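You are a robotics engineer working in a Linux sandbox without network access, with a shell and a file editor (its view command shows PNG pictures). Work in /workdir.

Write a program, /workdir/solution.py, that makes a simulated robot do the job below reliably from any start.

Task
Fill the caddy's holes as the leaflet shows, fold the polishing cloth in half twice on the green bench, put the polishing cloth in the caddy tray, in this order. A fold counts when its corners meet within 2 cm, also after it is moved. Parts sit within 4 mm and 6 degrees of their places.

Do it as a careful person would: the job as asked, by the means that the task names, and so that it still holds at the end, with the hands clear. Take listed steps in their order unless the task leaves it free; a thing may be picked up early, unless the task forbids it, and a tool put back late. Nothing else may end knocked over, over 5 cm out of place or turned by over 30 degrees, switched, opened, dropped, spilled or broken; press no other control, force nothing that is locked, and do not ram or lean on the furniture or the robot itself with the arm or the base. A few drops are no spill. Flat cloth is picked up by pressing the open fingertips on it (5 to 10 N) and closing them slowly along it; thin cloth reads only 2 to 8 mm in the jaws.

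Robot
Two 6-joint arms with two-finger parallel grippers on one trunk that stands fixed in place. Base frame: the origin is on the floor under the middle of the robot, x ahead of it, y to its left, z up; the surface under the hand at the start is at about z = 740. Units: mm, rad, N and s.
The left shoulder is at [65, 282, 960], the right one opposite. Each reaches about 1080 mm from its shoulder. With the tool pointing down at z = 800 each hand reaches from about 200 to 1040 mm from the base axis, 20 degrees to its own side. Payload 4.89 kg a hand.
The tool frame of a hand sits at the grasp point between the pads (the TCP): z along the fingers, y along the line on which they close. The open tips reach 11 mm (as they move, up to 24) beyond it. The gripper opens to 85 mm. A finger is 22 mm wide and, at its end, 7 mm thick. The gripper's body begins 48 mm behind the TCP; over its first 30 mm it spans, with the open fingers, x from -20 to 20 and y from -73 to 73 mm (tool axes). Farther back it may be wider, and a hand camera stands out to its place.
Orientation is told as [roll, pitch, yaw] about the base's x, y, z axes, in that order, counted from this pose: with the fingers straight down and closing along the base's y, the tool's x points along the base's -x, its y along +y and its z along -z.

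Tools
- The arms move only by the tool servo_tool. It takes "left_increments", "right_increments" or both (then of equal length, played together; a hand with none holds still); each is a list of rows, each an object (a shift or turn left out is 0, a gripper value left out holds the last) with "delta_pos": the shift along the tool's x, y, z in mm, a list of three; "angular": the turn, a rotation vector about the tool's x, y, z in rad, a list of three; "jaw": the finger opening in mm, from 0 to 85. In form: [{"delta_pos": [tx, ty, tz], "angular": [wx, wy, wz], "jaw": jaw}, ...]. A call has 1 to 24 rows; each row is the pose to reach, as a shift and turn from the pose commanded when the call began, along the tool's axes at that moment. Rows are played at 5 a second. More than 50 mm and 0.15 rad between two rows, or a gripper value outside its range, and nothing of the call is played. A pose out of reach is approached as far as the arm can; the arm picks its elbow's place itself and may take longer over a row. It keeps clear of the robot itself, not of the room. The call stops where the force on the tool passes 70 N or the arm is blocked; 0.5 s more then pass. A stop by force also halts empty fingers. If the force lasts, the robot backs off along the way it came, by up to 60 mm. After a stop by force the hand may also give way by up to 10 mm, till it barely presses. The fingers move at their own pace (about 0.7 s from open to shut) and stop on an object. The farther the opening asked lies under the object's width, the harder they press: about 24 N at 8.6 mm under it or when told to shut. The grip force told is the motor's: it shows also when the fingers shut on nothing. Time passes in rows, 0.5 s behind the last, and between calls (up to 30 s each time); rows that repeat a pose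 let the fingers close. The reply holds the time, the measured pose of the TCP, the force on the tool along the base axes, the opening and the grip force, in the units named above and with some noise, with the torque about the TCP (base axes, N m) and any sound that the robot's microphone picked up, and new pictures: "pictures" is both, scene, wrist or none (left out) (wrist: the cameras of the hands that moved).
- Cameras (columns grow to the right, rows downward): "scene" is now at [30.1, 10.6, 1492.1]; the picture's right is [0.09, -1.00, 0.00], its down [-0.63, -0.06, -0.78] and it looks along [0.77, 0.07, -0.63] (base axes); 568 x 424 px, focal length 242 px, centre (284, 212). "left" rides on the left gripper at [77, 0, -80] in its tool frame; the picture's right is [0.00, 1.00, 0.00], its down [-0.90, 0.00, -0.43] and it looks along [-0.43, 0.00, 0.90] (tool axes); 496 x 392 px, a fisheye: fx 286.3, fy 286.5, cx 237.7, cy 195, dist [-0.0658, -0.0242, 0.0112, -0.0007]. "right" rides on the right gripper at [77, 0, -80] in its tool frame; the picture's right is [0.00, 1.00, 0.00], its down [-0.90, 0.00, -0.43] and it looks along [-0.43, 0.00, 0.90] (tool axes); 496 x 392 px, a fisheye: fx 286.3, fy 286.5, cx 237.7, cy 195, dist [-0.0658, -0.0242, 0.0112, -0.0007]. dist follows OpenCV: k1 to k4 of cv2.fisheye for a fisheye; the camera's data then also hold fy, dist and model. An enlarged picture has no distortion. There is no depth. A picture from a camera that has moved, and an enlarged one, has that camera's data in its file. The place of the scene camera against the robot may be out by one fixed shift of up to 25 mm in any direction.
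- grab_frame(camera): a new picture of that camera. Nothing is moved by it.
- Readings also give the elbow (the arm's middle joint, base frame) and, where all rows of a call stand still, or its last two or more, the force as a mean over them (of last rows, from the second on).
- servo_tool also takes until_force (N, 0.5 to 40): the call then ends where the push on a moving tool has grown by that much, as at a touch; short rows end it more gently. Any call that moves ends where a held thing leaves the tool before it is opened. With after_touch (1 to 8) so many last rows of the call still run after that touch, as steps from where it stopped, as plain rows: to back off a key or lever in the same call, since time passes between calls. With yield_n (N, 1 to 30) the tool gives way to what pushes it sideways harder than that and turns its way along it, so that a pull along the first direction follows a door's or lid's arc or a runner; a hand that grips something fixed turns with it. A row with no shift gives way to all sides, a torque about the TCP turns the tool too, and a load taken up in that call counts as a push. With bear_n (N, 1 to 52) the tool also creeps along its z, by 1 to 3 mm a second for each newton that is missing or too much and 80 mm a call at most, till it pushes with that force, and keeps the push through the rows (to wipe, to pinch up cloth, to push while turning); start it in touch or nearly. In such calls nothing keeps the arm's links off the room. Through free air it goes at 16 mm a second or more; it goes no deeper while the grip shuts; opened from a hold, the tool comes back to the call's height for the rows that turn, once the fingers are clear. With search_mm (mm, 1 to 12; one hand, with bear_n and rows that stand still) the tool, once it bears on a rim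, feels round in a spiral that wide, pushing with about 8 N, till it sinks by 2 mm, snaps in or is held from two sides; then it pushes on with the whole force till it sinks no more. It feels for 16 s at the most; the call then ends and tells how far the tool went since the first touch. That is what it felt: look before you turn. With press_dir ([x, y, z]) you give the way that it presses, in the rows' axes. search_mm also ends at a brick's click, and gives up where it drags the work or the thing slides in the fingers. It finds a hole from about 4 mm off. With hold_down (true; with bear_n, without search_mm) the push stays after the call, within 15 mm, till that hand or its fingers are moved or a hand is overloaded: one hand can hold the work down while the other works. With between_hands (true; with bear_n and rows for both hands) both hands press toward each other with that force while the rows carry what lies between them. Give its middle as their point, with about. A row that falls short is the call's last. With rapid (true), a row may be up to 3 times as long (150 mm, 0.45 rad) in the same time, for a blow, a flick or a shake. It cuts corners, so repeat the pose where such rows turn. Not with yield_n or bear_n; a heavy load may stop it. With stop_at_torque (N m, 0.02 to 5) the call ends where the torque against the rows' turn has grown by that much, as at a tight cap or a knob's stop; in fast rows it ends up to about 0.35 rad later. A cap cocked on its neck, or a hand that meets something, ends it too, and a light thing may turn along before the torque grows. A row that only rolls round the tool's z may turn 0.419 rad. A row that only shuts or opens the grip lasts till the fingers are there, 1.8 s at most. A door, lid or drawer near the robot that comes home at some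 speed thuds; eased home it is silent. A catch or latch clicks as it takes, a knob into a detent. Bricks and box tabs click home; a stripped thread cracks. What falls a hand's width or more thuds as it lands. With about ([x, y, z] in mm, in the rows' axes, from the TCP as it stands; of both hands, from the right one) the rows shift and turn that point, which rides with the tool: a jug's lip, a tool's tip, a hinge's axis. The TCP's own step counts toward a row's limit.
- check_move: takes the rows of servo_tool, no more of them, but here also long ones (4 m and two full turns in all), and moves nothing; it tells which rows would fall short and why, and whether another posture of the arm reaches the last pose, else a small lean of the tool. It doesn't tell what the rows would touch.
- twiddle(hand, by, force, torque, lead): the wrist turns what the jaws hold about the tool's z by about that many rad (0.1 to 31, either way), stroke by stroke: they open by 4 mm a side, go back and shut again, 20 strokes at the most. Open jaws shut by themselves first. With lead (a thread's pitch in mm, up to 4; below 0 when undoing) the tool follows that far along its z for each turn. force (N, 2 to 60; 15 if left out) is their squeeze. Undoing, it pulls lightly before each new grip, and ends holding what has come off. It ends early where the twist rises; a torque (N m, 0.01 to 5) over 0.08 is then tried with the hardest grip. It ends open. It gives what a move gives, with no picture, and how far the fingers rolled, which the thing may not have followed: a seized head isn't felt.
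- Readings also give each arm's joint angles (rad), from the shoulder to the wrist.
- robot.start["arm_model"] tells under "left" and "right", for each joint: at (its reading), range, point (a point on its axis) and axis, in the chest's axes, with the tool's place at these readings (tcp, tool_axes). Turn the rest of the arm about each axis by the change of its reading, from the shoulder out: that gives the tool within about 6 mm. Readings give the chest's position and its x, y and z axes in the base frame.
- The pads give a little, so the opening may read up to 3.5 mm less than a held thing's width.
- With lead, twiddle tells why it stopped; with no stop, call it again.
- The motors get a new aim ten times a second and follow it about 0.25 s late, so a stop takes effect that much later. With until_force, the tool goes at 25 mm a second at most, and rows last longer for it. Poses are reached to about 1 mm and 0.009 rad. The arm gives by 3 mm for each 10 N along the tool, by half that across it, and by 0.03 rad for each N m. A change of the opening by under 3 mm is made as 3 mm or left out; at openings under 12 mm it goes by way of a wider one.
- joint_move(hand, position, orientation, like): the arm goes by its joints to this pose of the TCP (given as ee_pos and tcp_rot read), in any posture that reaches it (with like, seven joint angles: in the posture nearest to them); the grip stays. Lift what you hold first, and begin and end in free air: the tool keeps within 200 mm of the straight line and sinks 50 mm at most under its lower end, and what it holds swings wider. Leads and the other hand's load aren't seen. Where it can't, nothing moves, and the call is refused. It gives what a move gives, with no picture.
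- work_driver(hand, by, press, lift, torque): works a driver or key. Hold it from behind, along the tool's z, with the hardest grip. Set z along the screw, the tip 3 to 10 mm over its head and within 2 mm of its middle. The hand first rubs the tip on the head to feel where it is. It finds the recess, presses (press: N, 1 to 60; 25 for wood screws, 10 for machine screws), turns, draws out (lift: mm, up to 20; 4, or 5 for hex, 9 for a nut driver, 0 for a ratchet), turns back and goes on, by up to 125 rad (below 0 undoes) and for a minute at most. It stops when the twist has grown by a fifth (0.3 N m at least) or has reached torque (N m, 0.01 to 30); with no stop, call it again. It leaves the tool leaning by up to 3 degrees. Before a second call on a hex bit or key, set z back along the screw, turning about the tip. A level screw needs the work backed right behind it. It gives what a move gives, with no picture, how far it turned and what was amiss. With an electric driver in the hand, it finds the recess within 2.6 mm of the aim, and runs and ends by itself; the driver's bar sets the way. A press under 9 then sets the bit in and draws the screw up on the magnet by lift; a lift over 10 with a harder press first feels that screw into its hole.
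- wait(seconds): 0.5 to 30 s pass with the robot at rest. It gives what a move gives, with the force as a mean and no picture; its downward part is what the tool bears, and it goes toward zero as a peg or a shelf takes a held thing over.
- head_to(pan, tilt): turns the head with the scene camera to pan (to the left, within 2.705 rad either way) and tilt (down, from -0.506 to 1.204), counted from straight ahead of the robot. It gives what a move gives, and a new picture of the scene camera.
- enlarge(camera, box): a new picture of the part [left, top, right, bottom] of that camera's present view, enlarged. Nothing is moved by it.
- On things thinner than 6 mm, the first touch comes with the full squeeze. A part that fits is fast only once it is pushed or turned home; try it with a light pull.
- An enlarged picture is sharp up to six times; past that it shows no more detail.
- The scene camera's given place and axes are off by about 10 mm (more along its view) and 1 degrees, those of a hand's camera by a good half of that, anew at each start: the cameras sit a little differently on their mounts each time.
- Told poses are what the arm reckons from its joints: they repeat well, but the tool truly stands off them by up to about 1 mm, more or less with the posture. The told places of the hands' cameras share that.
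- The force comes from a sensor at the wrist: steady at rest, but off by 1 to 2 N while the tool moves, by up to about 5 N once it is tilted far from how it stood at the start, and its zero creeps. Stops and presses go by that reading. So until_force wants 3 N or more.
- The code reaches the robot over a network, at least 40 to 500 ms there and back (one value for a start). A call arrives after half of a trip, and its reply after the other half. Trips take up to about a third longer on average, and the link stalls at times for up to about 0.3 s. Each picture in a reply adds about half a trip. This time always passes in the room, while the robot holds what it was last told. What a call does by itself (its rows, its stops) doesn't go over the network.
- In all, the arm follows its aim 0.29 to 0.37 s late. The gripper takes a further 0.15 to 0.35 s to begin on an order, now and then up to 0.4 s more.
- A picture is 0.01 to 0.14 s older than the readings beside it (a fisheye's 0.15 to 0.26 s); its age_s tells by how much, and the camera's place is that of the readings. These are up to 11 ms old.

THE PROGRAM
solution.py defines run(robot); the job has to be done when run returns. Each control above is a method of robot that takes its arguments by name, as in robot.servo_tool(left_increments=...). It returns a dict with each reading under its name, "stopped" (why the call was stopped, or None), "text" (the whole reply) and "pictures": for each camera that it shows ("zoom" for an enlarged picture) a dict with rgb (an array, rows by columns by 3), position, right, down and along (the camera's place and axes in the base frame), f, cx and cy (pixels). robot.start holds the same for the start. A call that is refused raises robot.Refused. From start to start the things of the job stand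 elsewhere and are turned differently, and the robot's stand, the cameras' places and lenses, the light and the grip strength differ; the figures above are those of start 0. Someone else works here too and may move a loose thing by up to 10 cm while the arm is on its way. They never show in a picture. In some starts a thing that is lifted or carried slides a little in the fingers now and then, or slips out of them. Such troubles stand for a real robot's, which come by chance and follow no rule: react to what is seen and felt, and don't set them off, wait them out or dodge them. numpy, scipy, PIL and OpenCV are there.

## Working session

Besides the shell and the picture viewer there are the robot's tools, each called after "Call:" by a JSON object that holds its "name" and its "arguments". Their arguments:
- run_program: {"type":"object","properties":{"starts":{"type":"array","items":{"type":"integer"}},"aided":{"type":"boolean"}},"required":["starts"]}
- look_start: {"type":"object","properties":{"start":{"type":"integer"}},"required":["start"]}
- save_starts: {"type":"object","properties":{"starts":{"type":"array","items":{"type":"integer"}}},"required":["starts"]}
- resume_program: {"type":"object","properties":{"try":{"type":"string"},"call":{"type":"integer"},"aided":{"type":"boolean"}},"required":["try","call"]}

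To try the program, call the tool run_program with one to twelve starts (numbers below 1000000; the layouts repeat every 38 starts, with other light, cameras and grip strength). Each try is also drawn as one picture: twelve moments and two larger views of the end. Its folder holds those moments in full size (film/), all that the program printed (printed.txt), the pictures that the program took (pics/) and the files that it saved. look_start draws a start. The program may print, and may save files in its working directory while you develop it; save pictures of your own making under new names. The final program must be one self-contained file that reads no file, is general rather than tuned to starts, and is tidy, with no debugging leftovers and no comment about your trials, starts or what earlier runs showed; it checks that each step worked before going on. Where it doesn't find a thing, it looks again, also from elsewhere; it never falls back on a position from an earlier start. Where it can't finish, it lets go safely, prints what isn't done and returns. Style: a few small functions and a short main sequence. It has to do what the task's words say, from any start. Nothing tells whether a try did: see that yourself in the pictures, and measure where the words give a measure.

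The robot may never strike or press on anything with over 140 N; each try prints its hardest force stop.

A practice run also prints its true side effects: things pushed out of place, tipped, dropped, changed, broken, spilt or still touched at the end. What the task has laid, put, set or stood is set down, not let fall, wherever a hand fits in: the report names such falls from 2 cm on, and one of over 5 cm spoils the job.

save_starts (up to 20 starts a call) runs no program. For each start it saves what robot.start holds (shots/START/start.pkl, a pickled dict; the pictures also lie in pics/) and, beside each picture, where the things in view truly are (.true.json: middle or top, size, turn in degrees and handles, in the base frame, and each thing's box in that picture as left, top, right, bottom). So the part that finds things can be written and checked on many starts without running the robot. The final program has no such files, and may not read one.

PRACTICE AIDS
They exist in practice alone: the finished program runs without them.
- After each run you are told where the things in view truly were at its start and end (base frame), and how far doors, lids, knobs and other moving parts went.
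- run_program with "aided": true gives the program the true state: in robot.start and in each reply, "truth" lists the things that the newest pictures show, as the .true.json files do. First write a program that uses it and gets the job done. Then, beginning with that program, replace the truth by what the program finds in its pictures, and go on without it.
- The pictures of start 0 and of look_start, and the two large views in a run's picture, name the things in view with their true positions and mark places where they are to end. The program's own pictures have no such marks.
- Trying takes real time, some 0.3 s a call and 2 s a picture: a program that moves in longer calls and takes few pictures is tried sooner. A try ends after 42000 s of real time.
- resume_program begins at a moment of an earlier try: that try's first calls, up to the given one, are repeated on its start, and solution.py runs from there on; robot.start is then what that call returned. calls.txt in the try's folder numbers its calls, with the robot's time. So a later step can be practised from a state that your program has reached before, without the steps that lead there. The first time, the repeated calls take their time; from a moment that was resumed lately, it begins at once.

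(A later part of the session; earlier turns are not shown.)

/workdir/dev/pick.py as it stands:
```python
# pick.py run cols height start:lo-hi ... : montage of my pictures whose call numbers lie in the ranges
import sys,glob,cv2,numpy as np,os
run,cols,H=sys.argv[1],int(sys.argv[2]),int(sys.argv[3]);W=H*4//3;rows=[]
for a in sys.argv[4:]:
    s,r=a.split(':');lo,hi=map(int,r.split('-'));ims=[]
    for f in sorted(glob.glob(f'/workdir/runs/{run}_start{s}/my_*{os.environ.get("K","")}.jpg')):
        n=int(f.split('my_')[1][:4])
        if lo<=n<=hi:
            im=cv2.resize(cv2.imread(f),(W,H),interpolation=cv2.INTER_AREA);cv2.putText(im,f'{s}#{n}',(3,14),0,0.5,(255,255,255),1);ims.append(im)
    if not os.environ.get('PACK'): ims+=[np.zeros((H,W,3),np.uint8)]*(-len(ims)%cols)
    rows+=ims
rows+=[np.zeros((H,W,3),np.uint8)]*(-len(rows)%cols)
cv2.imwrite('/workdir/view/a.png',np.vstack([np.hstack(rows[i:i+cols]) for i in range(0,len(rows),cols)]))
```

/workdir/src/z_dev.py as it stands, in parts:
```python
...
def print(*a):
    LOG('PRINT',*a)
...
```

View /workdir/view/a.png

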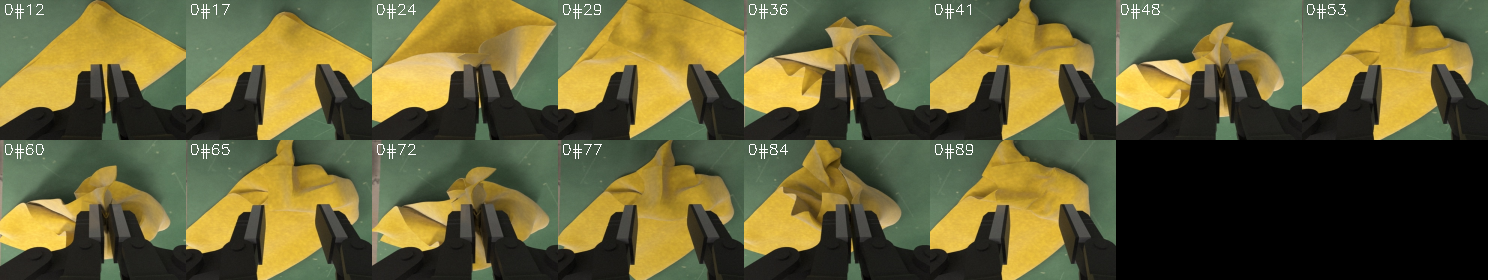

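```bash
cd /workdir && python3 - <<'EOF'
import glob,re,numpy as np,collections
for f in sorted(glob.glob('runs/067_start*/log.txt'))[:8]+['runs/068_start0/log.txt']:
    D=collections.defaultdict(list)
    for l in open(f):
        for m in re.finditer(r' ([LR])\d+ \[[^\]]*\] \[[^\]]*\] F\[[^\]]*\] w([-\d.]+) g([-\d]+)',l):
            w,g=float(m[2]),int(m[3])
            for c in (15,30,44,60):
                if abs(w-c)<1.9 and g<2: D[m[1],'o'].append(w-c)
            if w<4 and g>10: D[m[1],'g'].append(g);D[m[1],'w'].append(w)
    print(f.split('/')[1][9:],*[f"{h} off {np.mean(D[h,'o']):.2f}±{np.std(D[h,'o']):.2f} g{np.median(D[h,'g'])} w{np.percentile(D[h,'w'],[5,50,95]).round(1)}" for h in 'LR' if D[h,'w']])
EOF
grep -E '^  #' runs/068_start0/log.txt | grep -oE '#[0-9]+ |w[0-9.]+ g[0-9]+' | tr '\n' ' ' | sed -E 's/(#[0-9]+  )+(#[0-9]+) /\2/g' | cut -c1-900; grep -h -B1 -A0 "bear_n': 7" runs/067_start*/log.txt | grep -oE "w[0-9.]+ g[0-9]+ \{'bear" | awk '{print $1}' | sort -V | uniq -c | awk '{printf "%s×%s ",$2,$1}'
```

```text
1 L off -0.15±0.43 g32.0 w[0.  1.6 2.6] R off -0.18±0.45 g28.5 w[0.  1.6 1.9]
11 L off 0.14±0.49 g26.0 w[0.5 1.6 2.3] R off 0.00±0.24 g15.0 w[1.2 2.  2. ]
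13 L off 0.17±0.38 g25.5 w[1.7 1.7 2.2] R off 0.08±0.27 g26.0 w[1.7 1.7 2.3]
14 L off 0.25±0.49 g16.0 w[1.6 2.  2.3] R off 0.12±0.31 g30.0 w[1.3 1.6 2.3]
15 L off 0.11±0.47 g26.0 w[1.4 2.  2. ] R off 0.10±0.31 g27.0 w[1.2 1.7 2.3]
16 L off 0.21±0.18 g35.0 w[0.6 1.6 1.9] R off -0.07±0.43 g35.0 w[1.6 1.9 2.9]
2 L off 0.40±0.57 g20.0 w[1.7 1.7 1.7] R off 0.27±0.68 g21.0 w[1.7 1.7 2. ]
3 L off -0.03±0.38 g35.0 w[1.7 1.7 2. ] R off 0.18±0.23 g35.0 w[1.4 1.7 2. ]
0 L off 0.04±0.49 g24.0 w[2. 2. 2.]
#2 w17.5 g0 w17.5 g0 #3  w17.5 g0 w17.5 g0 #4  w17.5 g0 #5  w27.7 g0 #6  w28.1 g1 #7  w2.6 g0 #8  w3.3 g0 #9  w3.3 g0 #11 w3.3 g0 #13 w3.3 g0 #14  w30.4 g0 #15  w30.4 g0 #16  w30.4 g0 #18 w27.1 g0 #19  w27.1 g0 #20  w3.3 g4 #21  w2.0 g3 #23 w2.0 g3 #25 w2.0 g3 #26  w30.0 g0 #27  w30.0 g0 #28  w30.0 g0 #30 w27.1 g0 #31  w27.1 g0 #32  w5.3 g9 #33  w2.6 g2 #35 w2.6 g2 #37 w2.6 g3 #38  w29.7 g0 #39  w29.7 g0 #40  w29.7 g0 #42 w21.4 g0 #43  w22.1 g1 #44  w5.6 g8 #45  w5.3 g7 #47 w5.3 g6 #49 w5.3 g7 #50  w30.0 g0 #51  w30.0 g0 #52  w30.0 g0 #54 w22.1 g0 #55  w22.1 g0 #56  w5.3 g10 #57  w4.3 g8 #59 w4.3 g8 #61 w4.3 g8 #62  w30.4 g0 #63  w30.4 g0 #64  w30.4 g0 #66 w34.3 g0 #67  w34.6 g0 #68  w5.9 g8 #69  w5.3 g6 #71 w5.3 g6 #73 w5.3 g6 #74  w30.4 g0 #75  w30.4 g0 #76  w30.4 g0 #78 w27.1 g0 #79  w27.7 g0 #80  w2.0 g24 #81  w2.0 g24 #83 w2.0 g24 #85 w2.0 g23 #86  w30.0 g0 #87  w30.0 g0 #88  w30.0 
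w0.0×10 w0.6×1 w0.8×1 w1.2×2 w1.3×3 w1.4×1 w1.5×14 w1.6×38 w1.7×24 w1.9×15 w2.0×35 w2.1×6 w2.3×8 w2.4×2 w2.5×3 w2.6×3 w2.9×3 w3.2×1 w3.3×1 w3.5×2 w3.6×2 w4.4×1 w4.9×1 w6.0×1 w6.7×1 w8.7×1 w10.8×1 w23.1×1 w31.9×1 w32.9×1 w33.6×1 w34.8×1 
```

```bash
cd /workdir && PACK=1 K='[sz]' python3 dev/pick.py 067 10 120 11:89-266 14:104-260 3:102-196 15:273-401 6:101-172 16:131-223
```

```text
(no output)
```

View /workdir/view/a.png

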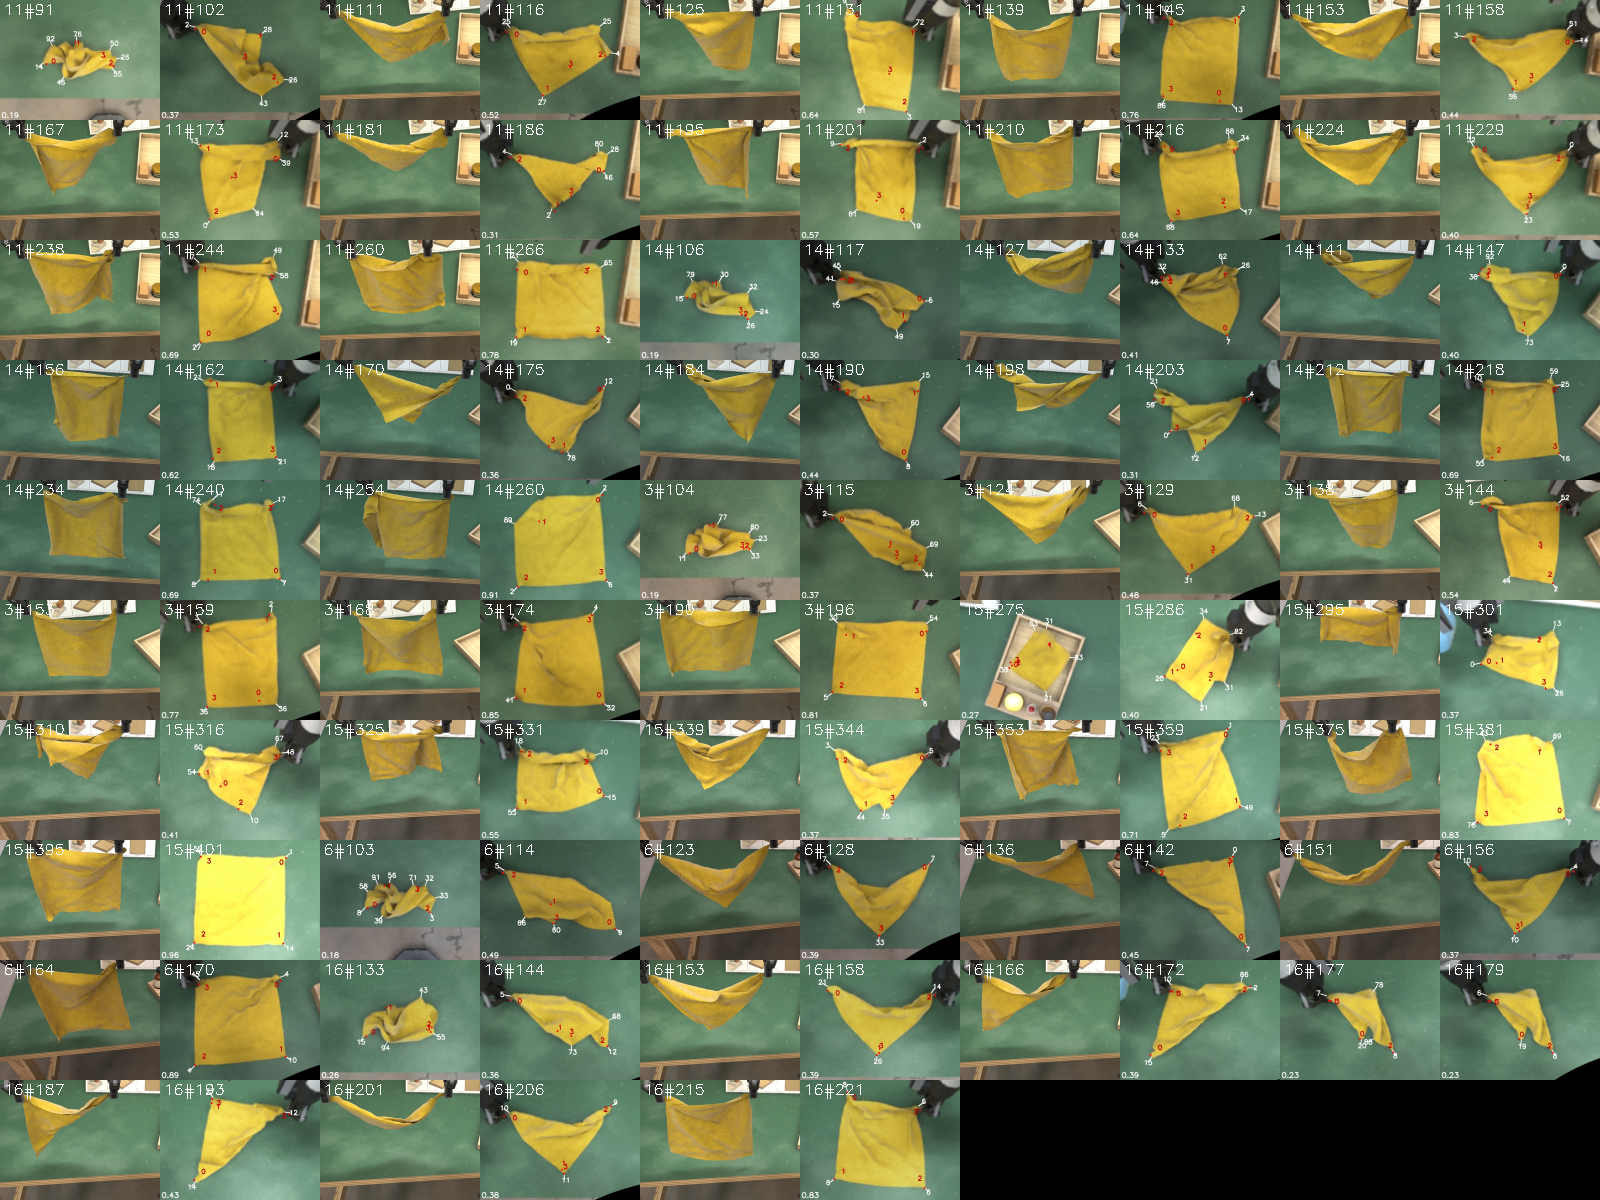

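```bash
cd /workdir && wc -l src/*.py && cat src/g_cloth.py
```

```text
   71 src/a_head.py
   55 src/b_models.py
  128 src/c_view.py
   66 src/d_calib.py
   20 src/e1.py
   22 src/e2.py
  175 src/e_rig.py
   70 src/exp_base.py
  299 src/f_parts.py
  535 src/g_cloth.py
    7 src/x1.py
   17 src/x2.py
   27 src/x3.py
   37 src/x4.py
   19 src/x5.py
   35 src/x_base.py
    9 src/y_main.py
   92 src/z_dev.py
 1684 total
# ---------------------------------------------------------------- seeing the cloth

CLOTH = 297.0  # its side
HEM = 20  # an edge is held this far from its corner
OVERHANG = 22.0  # of cloth that is to be taken by its faces

# hems: where the left hand and the right would hold the corner's edges, with x into the cloth
Corner = namedtuple("Corner", "p inward doubt hems", defaults=(0, None))
Sheet = namedtuple("Sheet", "outline corners cover")  # cover: the share of the whole cloth's area
Site = namedtuple("Site", "front right points")  # the free part of the bench, and the caddy


def largest(mask):
    """The largest connected part of a mask."""
    count, labels, stats, _ = cv2.connectedComponentsWithStats(mask)
    if count < 2:
        raise Trouble("there is nothing to be seen")
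    return labels == 1 + stats[1:, cv2.CC_STAT_AREA].argmax()


def margins(points):
    """How far work on the cloth keeps from these points of the caddy and its parts."""
    return np.where(points[:, 2] > BENCH + 70, 110, 50)


def find_site(scene):
    """The bench's front edge, and how near to the caddy a hand may work."""
    top = largest(tidy(scene.bare | scene.cloth, 7))
    front = np.median([MAP_POINTS[column.argmax(), 0, 0] for column in top.T if column.sum() > 60])
    points = obstacles(scene._replace(cloth=0 * scene.cloth))
    return Site(front - 4, max((points[:, 1] + margins(points)).max(), -90), points)


def corner_at(outline, i, doubt):
    def around(*steps):
        return outline.take(np.add(i, steps), 0, mode="wrap")

    hems = {}
    for hand, side in SIDE.items():
        before, spot, after = around(side * HEM - 16, side * HEM, side * HEM + 16)
        hems[hand] = Pose(spot, turn(heading(after - before) + np.pi / 2))
    return Corner(outline[i], unit(around(-35, -20, 20, 35).mean(0) - outline[i]), doubt, hems)


def corners_of(outline):
    """The pointed places of an outline. The less one is like a flat corner of the cloth, the more doubt."""
    def angle(span):
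        a, b = (np.roll(outline, k, 0) - outline for k in (span, -span))
        return np.degrees(np.arctan2(np.cross(b, a)[:, 2], (a * b).sum(1))) % 360

    near, middle, far = angle(10), angle(25), angle(45)
    corners = []
    for i in np.argsort(near + middle):
        if middle[i] < 145 and all(norm(outline[i] - other.p) > 30 for other in corners):
            doubt = (max(near[i] - 104, 0) + max(middle[i] - 98, 0) + 0.5 * max(far[i] - 96, 0)
                     + 0.3 * max(85 - middle[i], 0))
            corners.append(corner_at(outline, i, doubt))
    return corners


def sheet_in(view, centre, site):
    """The cloth as this picture shows it over the bench around centre."""
    cells = 330
    over_bench = centre[0] + np.arange(-cells, cells + 1)[:, None] > site.front + 5
    yellow = colours(view.plan(centre, cells, 1.0), np.where(over_bench, 0.2, 0.4))[1]
    contours = cv2.findContours(tidy(yellow, 3), cv2.RETR_EXTERNAL, cv2.CHAIN_APPROX_NONE)[0]
    contour = max(contours, key=cv2.contourArea, default=None)
    if contour is None or cv2.contourArea(contour) < 2000:
        raise Trouble("the cloth is not to be seen")
    points = gaussian_filter1d(contour[:, 0, ::-1] - float(cells), 1.5, axis=0, mode="wrap")
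    arc = np.r_[0, np.cumsum(norm(np.diff(points, axis=0), axis=1))]
    outline = centre + np.stack([np.interp(np.arange(arc[-1]), arc, c) for c in (*points.T, 0 * arc)], 1)
    return Sheet(outline, corners_of(outline), cv2.contourArea(contour) / CLOTH ** 2)


def lookout(hand, target):
    """A pose from which the hand's camera sees all round the target, as squarely as the arm allows."""
    yaw = arm_plane(hand, tool(target))[0]
    for tilt in np.arange(0, 0.9, 0.05):
        pose = tool(target, yaw, 0.2 - tilt)
        pose = Pose(pose.at((26, 0, -430)), pose.R)
        if reaches(hand, pose):
            break
    return pose


def see_cloth(rig, site, hand, centre):
    """Looks down on the cloth, and again from elsewhere unless it lies around centre."""
    for _ in range(3):
        centre = xyz(centre, BENCH + 2)
        rig.move({**aside(rig), hand: [lookout(hand, centre)]})
        sheet = sheet_in(rig.view(hand), centre, site)
        SHEET(rig, sheet)
        before, centre = centre, (sheet.outline.min(0) + sheet.outline.max(0)) / 2
        if norm(centre - before) < 100:
            break
    return sheet


def corner_near(sheet, point, within):
    near = [corner for corner in sheet.corners if norm((corner.p - point)[:2]) < within]
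    CLOSE(point, near)
    if not near:
        raise Trouble("a corner of the cloth is not where it should be")
    return min(near, key=lambda corner: corner.doubt + norm(corner.p - point))


def corner_in(view, site, point, within):
    return corner_near(sheet_in(view, xyz(point, BENCH + 2), site), point, within)


def see_folded(rig, site, hand, frame, length):
    """Checks that the cloth lies as a neat oblong, half of its side along the frame's x and this share of it
    along y. Gives the sheet, and the frame at the oblong's corner."""
    sheet = see_cloth(rig, site, hand, frame.at((CLOTH / 4, length * CLOTH / 2, 0)))
    angle = np.radians(cv2.minAreaRect(sheet.outline[:, :2].astype(np.float32))[2])
    R = frame.R @ turn(wrap(4 * (angle - heading(frame.R[:, 0]))) / 4)
    sides = np.ptp(sheet.outline @ R, axis=0)[:2] / CLOTH
    LOG('OBLONG',*sides,sheet.cover,sheet.cover/sides.prod(),*(sides*CLOTH))
    if np.abs(sides - (0.5, length)).max() > 0.08 or sheet.cover < 0.88 * sides.prod():
        raise Trouble("the cloth does not lie neatly folded")
    return sheet, Pose(R @ (sheet.outline @ R).min(0), R)


def corner_of(frame):
    return Corner(frame.p, unit(frame.R @ (1, 1, 0)))


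# ---------------------------------------------------------------- taking hold of the cloth

# drift: how far the hand moves along its y for each mm by which the jaws close
Pinch = namedtuple("Pinch", "pose opening drift")
TIP = np.array([0, 0, tips(0)])


def holders(rig):
    return [hand for hand in HANDS if 0.7 < rig.width(hand) < 12]


def aside(rig):
    """Routes that take the empty hands out of the way."""
    return {hand: [parked(hand)] for hand in HANDS if hand not in holders(rig)}


def behind(corner, inset, height=3):
    """The pose of a hand over a corner's bisector, closing across it."""
    return tool(xyz(corner.p + inset * corner.inward, BENCH + height) + TIP, heading(corner.inward))


def tip_pinch(hand, corner, deeper=0):
    """Takes just the tip, and so a single corner even from a heap."""
    return Pinch(behind(corner, 4 + deeper), 44, 0)


def hem_pinch(hand, corner, deeper=0):
    """Rucks up the edge beside a corner against the inner finger, which stands still.
    Held so, the cloth hangs flat and can be turned over."""
    hem = corner.hems[hand]
    yaw = heading(hem.R[:, 0]) - SIDE[hand] * np.pi / 2
    return Pinch(tool(hem.at((21 + deeper, 0, 1)) + TIP, yaw), 30, SIDE[hand] / 2)


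def can_pinch(site, hand, pinch):
    return (reaches(hand, pinch.pose.shifted(20 * UP)) and pinch.pose.p[0] > site.front + 24
            and clearance(hand, pinch.pose, pinch.opening, site.points) > 4)


def hover(rig, routes, step=45, jaw=None):
    """Takes hands through two poses each, while any other empty hand gets out of the way."""
    rig.move({**{hand: route * 2 for hand, route in aside(rig).items()}, **routes}, step, jaw)


def close_look(rig, hand, corner):
    """A picture from right over a corner."""
    hover(rig, {hand: [leaned(hand, behind(corner, 45, height)) for height in (170, 85)]})
    return rig.view(hand)


def pinch_up(rig, site, hand, corner, style, depths=(0, 6, 12)):
    """Presses the open fingertips on a corner and closes them slowly; deeper, if that misses.
    Gives the corner as it showed from close by."""
    for deeper in depths:
        with contextlib.suppress(Trouble):  # a corner that stands up may not show as one from here
            corner = corner_in(close_look(rig, hand, corner), site, corner.p, 30)
        pose, opening, drift = style(hand, corner, deeper)
        rig.move({hand: [leaned(hand, pose.shifted(30 * UP))]}, 20, jaw=opening)
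        rig.move({hand: [pose]}, 5, until_force=6)
        for _ in range(5):
            width = rig.width(hand)
            closing = [{"jaw": float(jaw), "delta_pos": [0, drift * (width - jaw), 0]}
                       for jaw in [*np.arange(width - 4, 2, -4), 0, 0, 0, 0]]
            if not rig.rows({hand: [{}] * 4 + closing}, bear_n=7)["stopped"]:
                break
        rig.grips[hand] = relative(rig.pose(hand), corner.hems[hand])
        rig.rows({hand: [{"delta_pos": [0, 0, -5]}] * 2})
        if hand in holders(rig):
            return corner
    raise Trouble("the fingers have missed the cloth")


def slide_out(rig, site, frame, length, goal):
    """Presses open fingertips on the folded cloth, and turns and slides it till its frame is at the goal."""
    for _ in range(4):
        sheet, frame = see_folded(rig, site, "left", frame, length)
        angle = wrap(heading(goal.R[:, 0] @ frame.R) - 1) + 1
        if (np.abs([*(goal.p - frame.p)[:2], angle]) < (5, 20, 0.15)).all():
            return frame
        high, low, down = (leaned("left", tool(xyz(sheet.outline.mean(0), BENCH + z + tips(60)), -angle / 2))
                           for z in (90, 25, 0))
        rig.move({"left": [high, low]}, 30, 60)
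        rig.move({"left": [down]}, 3, until_force=4)
        rig.rows({"left": [{}] * 8}, bear_n=5)
        here = rig.pose("left")
        rig.move({"left": [spun(here, angle, UP, here.local(frame.p)).shifted(xyz(goal.p - frame.p))]}, 7, bear_n=5)
        rig.rise(["left"], 80)
        frame = goal
    raise Trouble("the cloth does not slide to the bench's edge")


def front_in(view, site, y):
    """The bench's front edge as a picture from close by shows it."""
    bare = tidy(colours(view.plan(np.array([site.front, y, BENCH]), 120, 1.0))[0], 5)[108:132]
    return site.front - 12 + np.median([column.argmax() for column in bare.T if column[-1]] or [12])


def scoop(hand, corner, front):
    """The openings and poses in which the lower finger runs along the bench's face, in under a corner."""
    brink = xyz(corner.p + (front - 2.5 - corner.p[0]) / corner.inward[0] * corner.inward, BENCH)
    beside = 55 * SIDE[hand]
    for tilt in np.arange(0.9, 0.55, -0.05):
        R = turn(-tilt, (0, 1, 0)) @ tool(UP, -SIDE[hand] * np.pi / 2).R
        way = [(jaw, Pose(brink + shift + R @ (0, SIDE[hand] * jaw / 2, -tips(jaw)), R))
               for jaw, *shift in ((60, -10, beside, 60), (60, -10, beside, -22), (60, -1, beside, -22),
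                                   (60, -1, 0, -22), (15, 0, 0, -3), (0, 0, 0, 3))]
        if not cramped(hand, way[0][1]):
            break
    return way


def clamp(rig, site, hand, corner):
    """Takes a stack of corners by its faces where it juts out over the bench's edge."""
    front = front_in(close_look(rig, hand, corner), site, corner.p[1])
    for k, (jaw, pose) in enumerate(scoop(hand, corner, front)):
        rig.move({hand: [pose]}, 8 if k > 1 else 25, jaw=jaw)
        if k in (2, 3): TIPS(rig, hand)
    rig.jaws([hand], [0, 0])
    TIPS(rig, hand)
    if hand not in holders(rig):
        raise Trouble("the fingers have missed the cloth")
    rig.grips[hand] = relative(rig.pose(hand), Pose(corner.p, turn(heading(corner.inward))))


def release(rig, hands, opening=30):
    if hands:
        rig.jaws(hands, [opening] * 2)
        rig.move({hand: [leaned(hand, Pose(rig.pose(hand).at((0, 0, -35)) + z * UP, rig.pose(hand).R))
                         for z in (0, 100)] for hand in hands}, 20)


# ---------------------------------------------------------------- spreading the cloth

def span_of(poses):
    return norm(poses["left"].at(TIP) - poses["right"].at(TIP))


def abreast(centre, span, angle, yaws=None):
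    """Both hands' poses, with the fingertips span apart on a line square to the heading angle."""
    across = turn(angle)[:, 1] * span / 2
    yaws = angle + np.radians([-90, 90]) if yaws is None else yaws
    return {hand: leaned(hand, tool(centre + side * across + TIP, yaw)) for (hand, side), yaw in zip(SIDE.items(), yaws)}


def together(stops):
    return {hand: [stop[hand] for stop in stops] for hand in stops[0]}


def hoist_route(site, poses, span):
    """The way up to where the cloth hangs free, on which the hands keep their distance."""
    left, right = (poses[hand].at(TIP) for hand in HANDS)
    start = np.r_[(left + right) / 2 + 110 * UP, wrap(heading(left - right) - np.pi / 2),
                  [angles(hand, poses[hand])[2] for hand in HANDS]]
    end = np.r_[site.front + 25, site.right + 160, BENCH + CLOTH + 30, np.radians([0, -90, 90])]
    return [abreast(q[:3], span, q[3], q[4:]) for q in np.linspace(start, end, 5)]


def walk(rig, frame, span, way, step=30, **options):
    """Takes the fingertips abreast through the (x, z) of a frame."""
    stops = [abreast(frame.at((x, 0, z)), span, heading(frame.R[:, 0])) for x, z in way]
    return rig.move(together(stops), step, **options)


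def hang(rig, site, wanted=0):
    """Hangs the cloth from both hands, which part to the wanted span if it allows. Gives the span."""
    span = min(span_of(rig.poses()) - 6, 335)
    rig.move(together(hoist_route(site, rig.poses(), span)), 35)
    if span < wanted:
        middle = Pose(np.mean([pose.at(TIP) for pose in rig.poses().values()], 0), np.eye(3))
        taut = walk(rig, middle, wanted, [(0, 0)], 2, until_force=3)
        span = span_of(rig.poses()) - 12 * taut
        LOG('SPAN',span,taut)
    ZOOM(rig, (site.front + 20, site.right + 165, BENCH + 170), 190)
    return span


def lay_by_two(rig, site, span):
    """Lowers the cloth before the bench and draws it up over the edge, so that its lowest corners trail."""
    frame = Pose(np.array([site.front, site.right + max(span / 2, 150), BENCH]), np.eye(3))
    end = 325 if span < CLOTH else 265
    walk(rig, frame, span, ((-80, CLOTH + 20), (-80, 150), (end - 140, 150), (end, 10)))


def lay_by_one(rig, site, hand):
    """Hangs the cloth from one hand, so that it falls open, and trails it across the bench."""
    middle = np.array([site.front + 160, site.right + 220, BENCH + tips(0)])
    way = [rig.pose(hand).shifted(150 * UP)]
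    way += [tool(middle + (k * 110, k * 180 * SIDE[hand], z), -SIDE[hand] * np.pi / 2)
            for k, z in ((-1, 430), (-0.6, 350), (0.8, 50), (1, 10))]
    rig.move(aside(rig))
    rig.move({hand: [leaned(hand, stop) for stop in way]}, 35)


def set_down(rig, site):
    """Lays the cloth on the bench if it is held up, and lifts the hands clear."""
    release(rig, [hand for hand in HANDS if hand not in holders(rig) or rig.pose(hand).p[2] < BENCH + 60])
    if len(holders(rig)) == 2:
        lay_by_two(rig, site, hang(rig, site))
    elif holders(rig):
        lay_by_one(rig, site, *holders(rig))
    release(rig, holders(rig))


def open_edge(sheet, site):
    """The two near corners, by hand, if the cloth lies more or less open."""
    edges = [(np.inf, {})]
    for a, b in itertools.permutations(sheet.corners, 2):
        edge, ahead = {"left": a, "right": b}, unit(np.cross(a.p - b.p, UP))
        short = abs(CLOTH - norm(a.p - b.p))
        if (sheet.cover > 0.62 and short < 70 and ahead[0] > 0.5 and ((sheet.outline - a.p) @ ahead).min() > -35
                and all(can_pinch(site, hand, hem_pinch(hand, edge[hand])) for hand in HANDS)):
            edges.append((a.doubt + b.doubt + 2 * short, edge))
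    return min(edges, key=lambda edge: edge[0])[1]


def is_neat(edge, within):
    """Whether an edge lies at its full length, between two flat corners."""
    LOG('NEAT',norm(edge["left"].p - edge["right"].p),*[c.doubt for c in edge.values()])
    return (abs(norm(edge["left"].p - edge["right"].p) - CLOTH) < within
            and max(corner.doubt for corner in edge.values()) < 40)


def next_corner(rig, site, sheet, hand):
    """The corner for the free hand that is likeliest to be a true one: a sharp one that has trailed.
    For a first hold, any place of the outline will do at a pinch."""
    corners = sorted(sheet.corners, key=lambda corner: corner.doubt + 0.5 * corner.p[0])
    if not holders(rig):
        corners += [corner_at(sheet.outline, i, np.inf) for i in range(0, len(sheet.outline), 20)]
    for corner in corners:
        pinch = tip_pinch(hand, corner)
        stops = [{**rig.poses(), hand: pose} for pose in (pinch.pose, behind(corner, 45, 85))]
        stops += hoist_route(site, stops[0], span_of(stops[0]) - 6)
        if can_pinch(site, hand, pinch) and (not holders(rig) or min(apart(stop, pinch.opening) for stop in stops) > 12):
            return corner
    if not holders(rig):
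        raise Trouble("the cloth is out of reach")


def spread(rig, site, centre):
    """Works hand over hand, each time keeping the surer corner and taking the one that trails, till
    the cloth is open. Then lays it out by an edge till it lies flat. Gives its near edge."""
    hand, doubts, lays = "left" if centre[1] > -60 else "right", {}, 0
    for _ in range(16):
        sheet = see_cloth(rig, site, hand, centre)
        if edge := open_edge(sheet, site):
            release(rig, holders(rig))
            if sheet.cover > 0.75 and is_neat(edge, 14):
                return edge
        lays = lays + 1 if edge and lays < 2 else 0  # a tuck that outlasts two of these has to be hung out
        if lays:
            for hand, corner in edge.items():
                pinch_up(rig, site, hand, corner, hem_pinch)
            lay_by_two(rig, site, hang(rig, site))
            release(rig, HANDS)
        else:
            if corner := next_corner(rig, site, sheet, hand):
                doubts[hand] = pinch_up(rig, site, hand, corner, tip_pinch).doubt
            if len(holders(rig)) == 2:
                lay_by_two(rig, site, hang(rig, site, CLOTH - 42))
                keeper, loser = sorted(HANDS, key=doubts.get)
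                doubts[keeper] += 20
                release(rig, [loser])
            else:
                lay_by_one(rig, site, *holders(rig))
        hand, centre = "right" if "left" in holders(rig) else "left", (site.front + 180, site.right + 190)
    raise Trouble("the cloth does not come to lie flat")


# ---------------------------------------------------------------- folding the cloth

def arch(start, end):
    """The poses on which the fingertips carry an edge over a fold."""
    rotation = Rotation.from_matrix(end.R @ start.R.T).as_rotvec()
    way = end.at(TIP) - start.at(TIP)
    for share in np.linspace(0, 1, 13)[1:]:
        R = turn(share, rotation) @ start.R
        along, up = share / 2 + (1 - np.cos(np.pi * share)) / 4, 0.43 * np.sin(np.pi * share ** 0.9)
        yield Pose(start.at(TIP) + along * way + up * norm(way) * UP - R @ TIP, R)


def turned_over(rig, hand, target, along, height):
    """The hand's pose that lays what it holds upside down on the target, by a fold square to along."""
    here, mirror = rig.pose(hand), np.eye(3) - 2 * np.outer(along, along)
    tip = xyz(target + mirror @ (here.at(TIP) - here.at(rig.grips[hand].p)), BENCH + height)
    R = mirror @ here.R * (1, -1, 1)
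    return Pose(tip - R @ TIP, R)


def free_end(rig, site, frame, within):
    """The two corners of the laid end, by hand, and the frame that lies between them."""
    free = {hand: corner_in(view, site, frame.at((0, SIDE[hand] * CLOTH / 2, 0)), within)
            for hand, view in zip(HANDS, rig.views(HANDS))}
    LOG('FREE',*[frame.local(c.p) for c in free.values()])
    edge = free["left"].p - free["right"].p
    if not is_neat(free, 20):
        raise Trouble("the cloth's free end does not lie flat")
    return free, Pose(xyz(free["right"].p + edge / 2, BENCH), turn(heading(edge) - np.pi / 2))


def first_fold(rig, site, edge):
    """Hangs the cloth by an edge, draws half of it onto the bench, aslant, and lays the held corners on the
    free ones; the fingers smooth their rucks out as they open. Gives the frame at the right pair of corners."""
    for hand, corner in edge.items():
        pinch_up(rig, site, hand, corner, hem_pinch)
    span = hang(rig, site)
    frame = Pose(np.array([site.front + 105, site.right + 205, BENCH]), turn(-np.pi / 6))
    walk(rig, frame, span, ((-235, CLOTH), (-235, 200), (85, 200), (175, 125), (120, 115), (85, 80)), 25)
    frame = free_end(rig, site, frame, 60)[1]
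    walk(rig, frame, span, [(62, 45)], 15)
    free, frame = free_end(rig, site, frame, 25)
    rig.move({hand: [leaned(hand, holding(Pose(free[hand].p + frame.R @ (-13, side * (3 - HEM), z), frame.R),
                                          rig.grips[hand])) for z in (25, 5)] for hand, side in SIDE.items()}, 12)
    rig.rows({hand: [{}] * 6 + [{"jaw": jaw, "delta_pos": [0, -side * jaw / 2, 0]} for jaw in (*range(12, 33, 4), 32, 32)]
              for hand, side in SIDE.items()}, bear_n=5)
    rig.rise(HANDS, 90)
    return Pose(free["right"].p, frame.R)


def berth(site):
    """The frame at the bench's edge, as far to the right as the caddy allows, from which to fold again."""
    for y in range(10, 400, 10):
        frame = Pose(np.array([site.front - OVERHANG, y, BENCH]), turn(-np.pi / 6))
        rim = frame.at([(x, along, 0) for x in (0, CLOTH / 2 + 10) for along in range(-10, 300, 20)])
        if (norm(rim[:, None, :2] - site.points[:, :2], axis=2) > margins(site.points)).all():
            break
    return frame


def second_fold(rig, site, frame):
    """Turns the folded cloth's right end over onto the left one. Gives the frame at the stack of corners."""
    PEER(rig, site, frame, 1)
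    frame = slide_out(rig, site, frame, 1, berth(site))
    clamp(rig, site, "left", corner_of(frame))
    sheet, frame = see_folded(rig, site, "right", frame, 1)
    along, length = frame.R[:, 1], frame.local(sheet.outline)[:, 1].max()
    crease, beyond = (corner_near(sheet, frame.at((CLOTH / 2, y, 0)), 40) for y in (0, length))
    pinch_up(rig, site, "right", crease, hem_pinch, (-14, -12, -9))
    goals = {"left": turned_over(rig, "left", frame.at((9, length - 3, 0)), along, 18),
             "right": turned_over(rig, "right", beyond.hems["left"].p + 4 * along, along, 16)}
    rig.move({hand: [leaned(hand, pose) for pose in arch(rig.pose(hand), goals[hand])] for hand in HANDS}, 20)
    ZOOM(rig, frame.at((70, 230, 0)), 110)
    rig.jaws(["right"], [20, 20])
    rig.move({"right": [leaned("right", goals["right"].shifted(x * along + z * UP))
                        for x, z in ((25, 2), (25, 40), (0, 200))]}, 15, jaw=50)
    ZOOM(rig, frame.at((70, 230, 0)), 110)
    release(rig, ["left"], 15)
    ZOOM(rig, frame.at((70, 230, 0)), 110)
    return Pose(frame.at((0, length, 0)), frame.R @ turn(-np.pi / 2))


# ---------------------------------------------------------------- stowing the cloth

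def tray_route(site, caddy, grip):
    """The right hand's way of trailing the folded cloth along that diagonal of the tray which suits best."""
    options = []
    for angle, skew, steeper in itertools.product((45, 135, 225, 315), (0, -12, 12), (0, 0.2, 0.4, 0.55)):
        frame = joined(caddy, Pose(np.array(TRAY), turn(np.radians(angle + skew))))
        way = [holding(Pose(frame.at((x, 0, z)), frame.R), grip) for x, z in ((75, 240), (85, 195), (0, 110), (-92, 12))]
        way = [spun(pose, steeper, frame.R[:, 1], (0, 0, tips(0))) for pose in way]
        route = [leaned("right", pose) for pose in way]
        gap = min(clearance("right", pose, 18, site.points) for pose in route)
        options.append((max(12 - gap, 0) + 5 * steeper + abs(skew) / 8 + twist("right", route[-1])
                        + 20 * sum(not reaches("right", pose) for pose in route + way[-1:]), route, angle, skew, steeper, gap))
    LOG('TRAY',*[(round(o[0],1),*o[2:]) for o in sorted(options, key=lambda o: o[0])[:1]])
    return min(options, key=lambda option: option[0])[1]


def stow(rig, site, caddy, frame):
    """Takes the folded cloth by its four corners and lays it in the tray."""
    PEER(rig, site, frame, 0.5)
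    goal = Pose(np.array([site.front - OVERHANG - 6, site.right + 100, BENCH]), turn(-0.94))
    stack = corner_of(slide_out(rig, site, frame, 0.5, goal))
    clamp(rig, site, "right", stack)
    route = tray_route(site, caddy, rig.grips["right"])
    here = rig.pose("right")
    lift = [here.shifted(x * stack.inward + z * UP) for x, z in ((0, 30), (100, 180), (100, 340))]
    rig.move({"right": [leaned("right", pose) for pose in lift + [route[0].shifted(100 * UP)]]}, 35)
    ZOOM(rig, route[0].p, 160)
    rig.move({"right": route}, 20)
    release(rig, ["right"], 18)
    ZOOM(rig, caddy.at(TRAY), 110)


def check_stowed(rig, site, caddy):
    sheet = see_folded(rig, site, "right", Pose(caddy.at(TRAY - xyz((CLOTH, CLOTH)) / 4), caddy.R), 0.5)[0]
    LOG('STOWED',np.abs(caddy.local(sheet.outline) - TRAY)[:, :2].max())
    if np.abs(caddy.local(sheet.outline) - TRAY)[:, :2].max() > 108:
        raise Trouble("the cloth does not lie within the tray")


def pack_cloth(rig, known):
    for _ in range(2):
        scene = survey(rig, known, ())
        site = find_site(scene)
        site = site._replace(front=front_in(rig.view("left"), site, site.right + 170))
        LOG('SITE',*site[:2]);_pickle.dump((tuple(site),tuple(scene.places[CADDY.name])),open('site.pkl','wb'))
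        try:
            edge = spread(rig, site, MAP_POINTS[largest(scene.cloth)].mean(0))
            frame = second_fold(rig, site, first_fold(rig, site, edge))
            stow(rig, site, survey(rig, known, ()).places[CADDY.name], frame)
            return check_stowed(rig, site, survey(rig, known, ()).places[CADDY.name])
        except Trouble as trouble:
            print(f"Trying again: {trouble}")
            set_down(rig, site)
    raise Trouble("the cloth does not lie folded in the tray")
```

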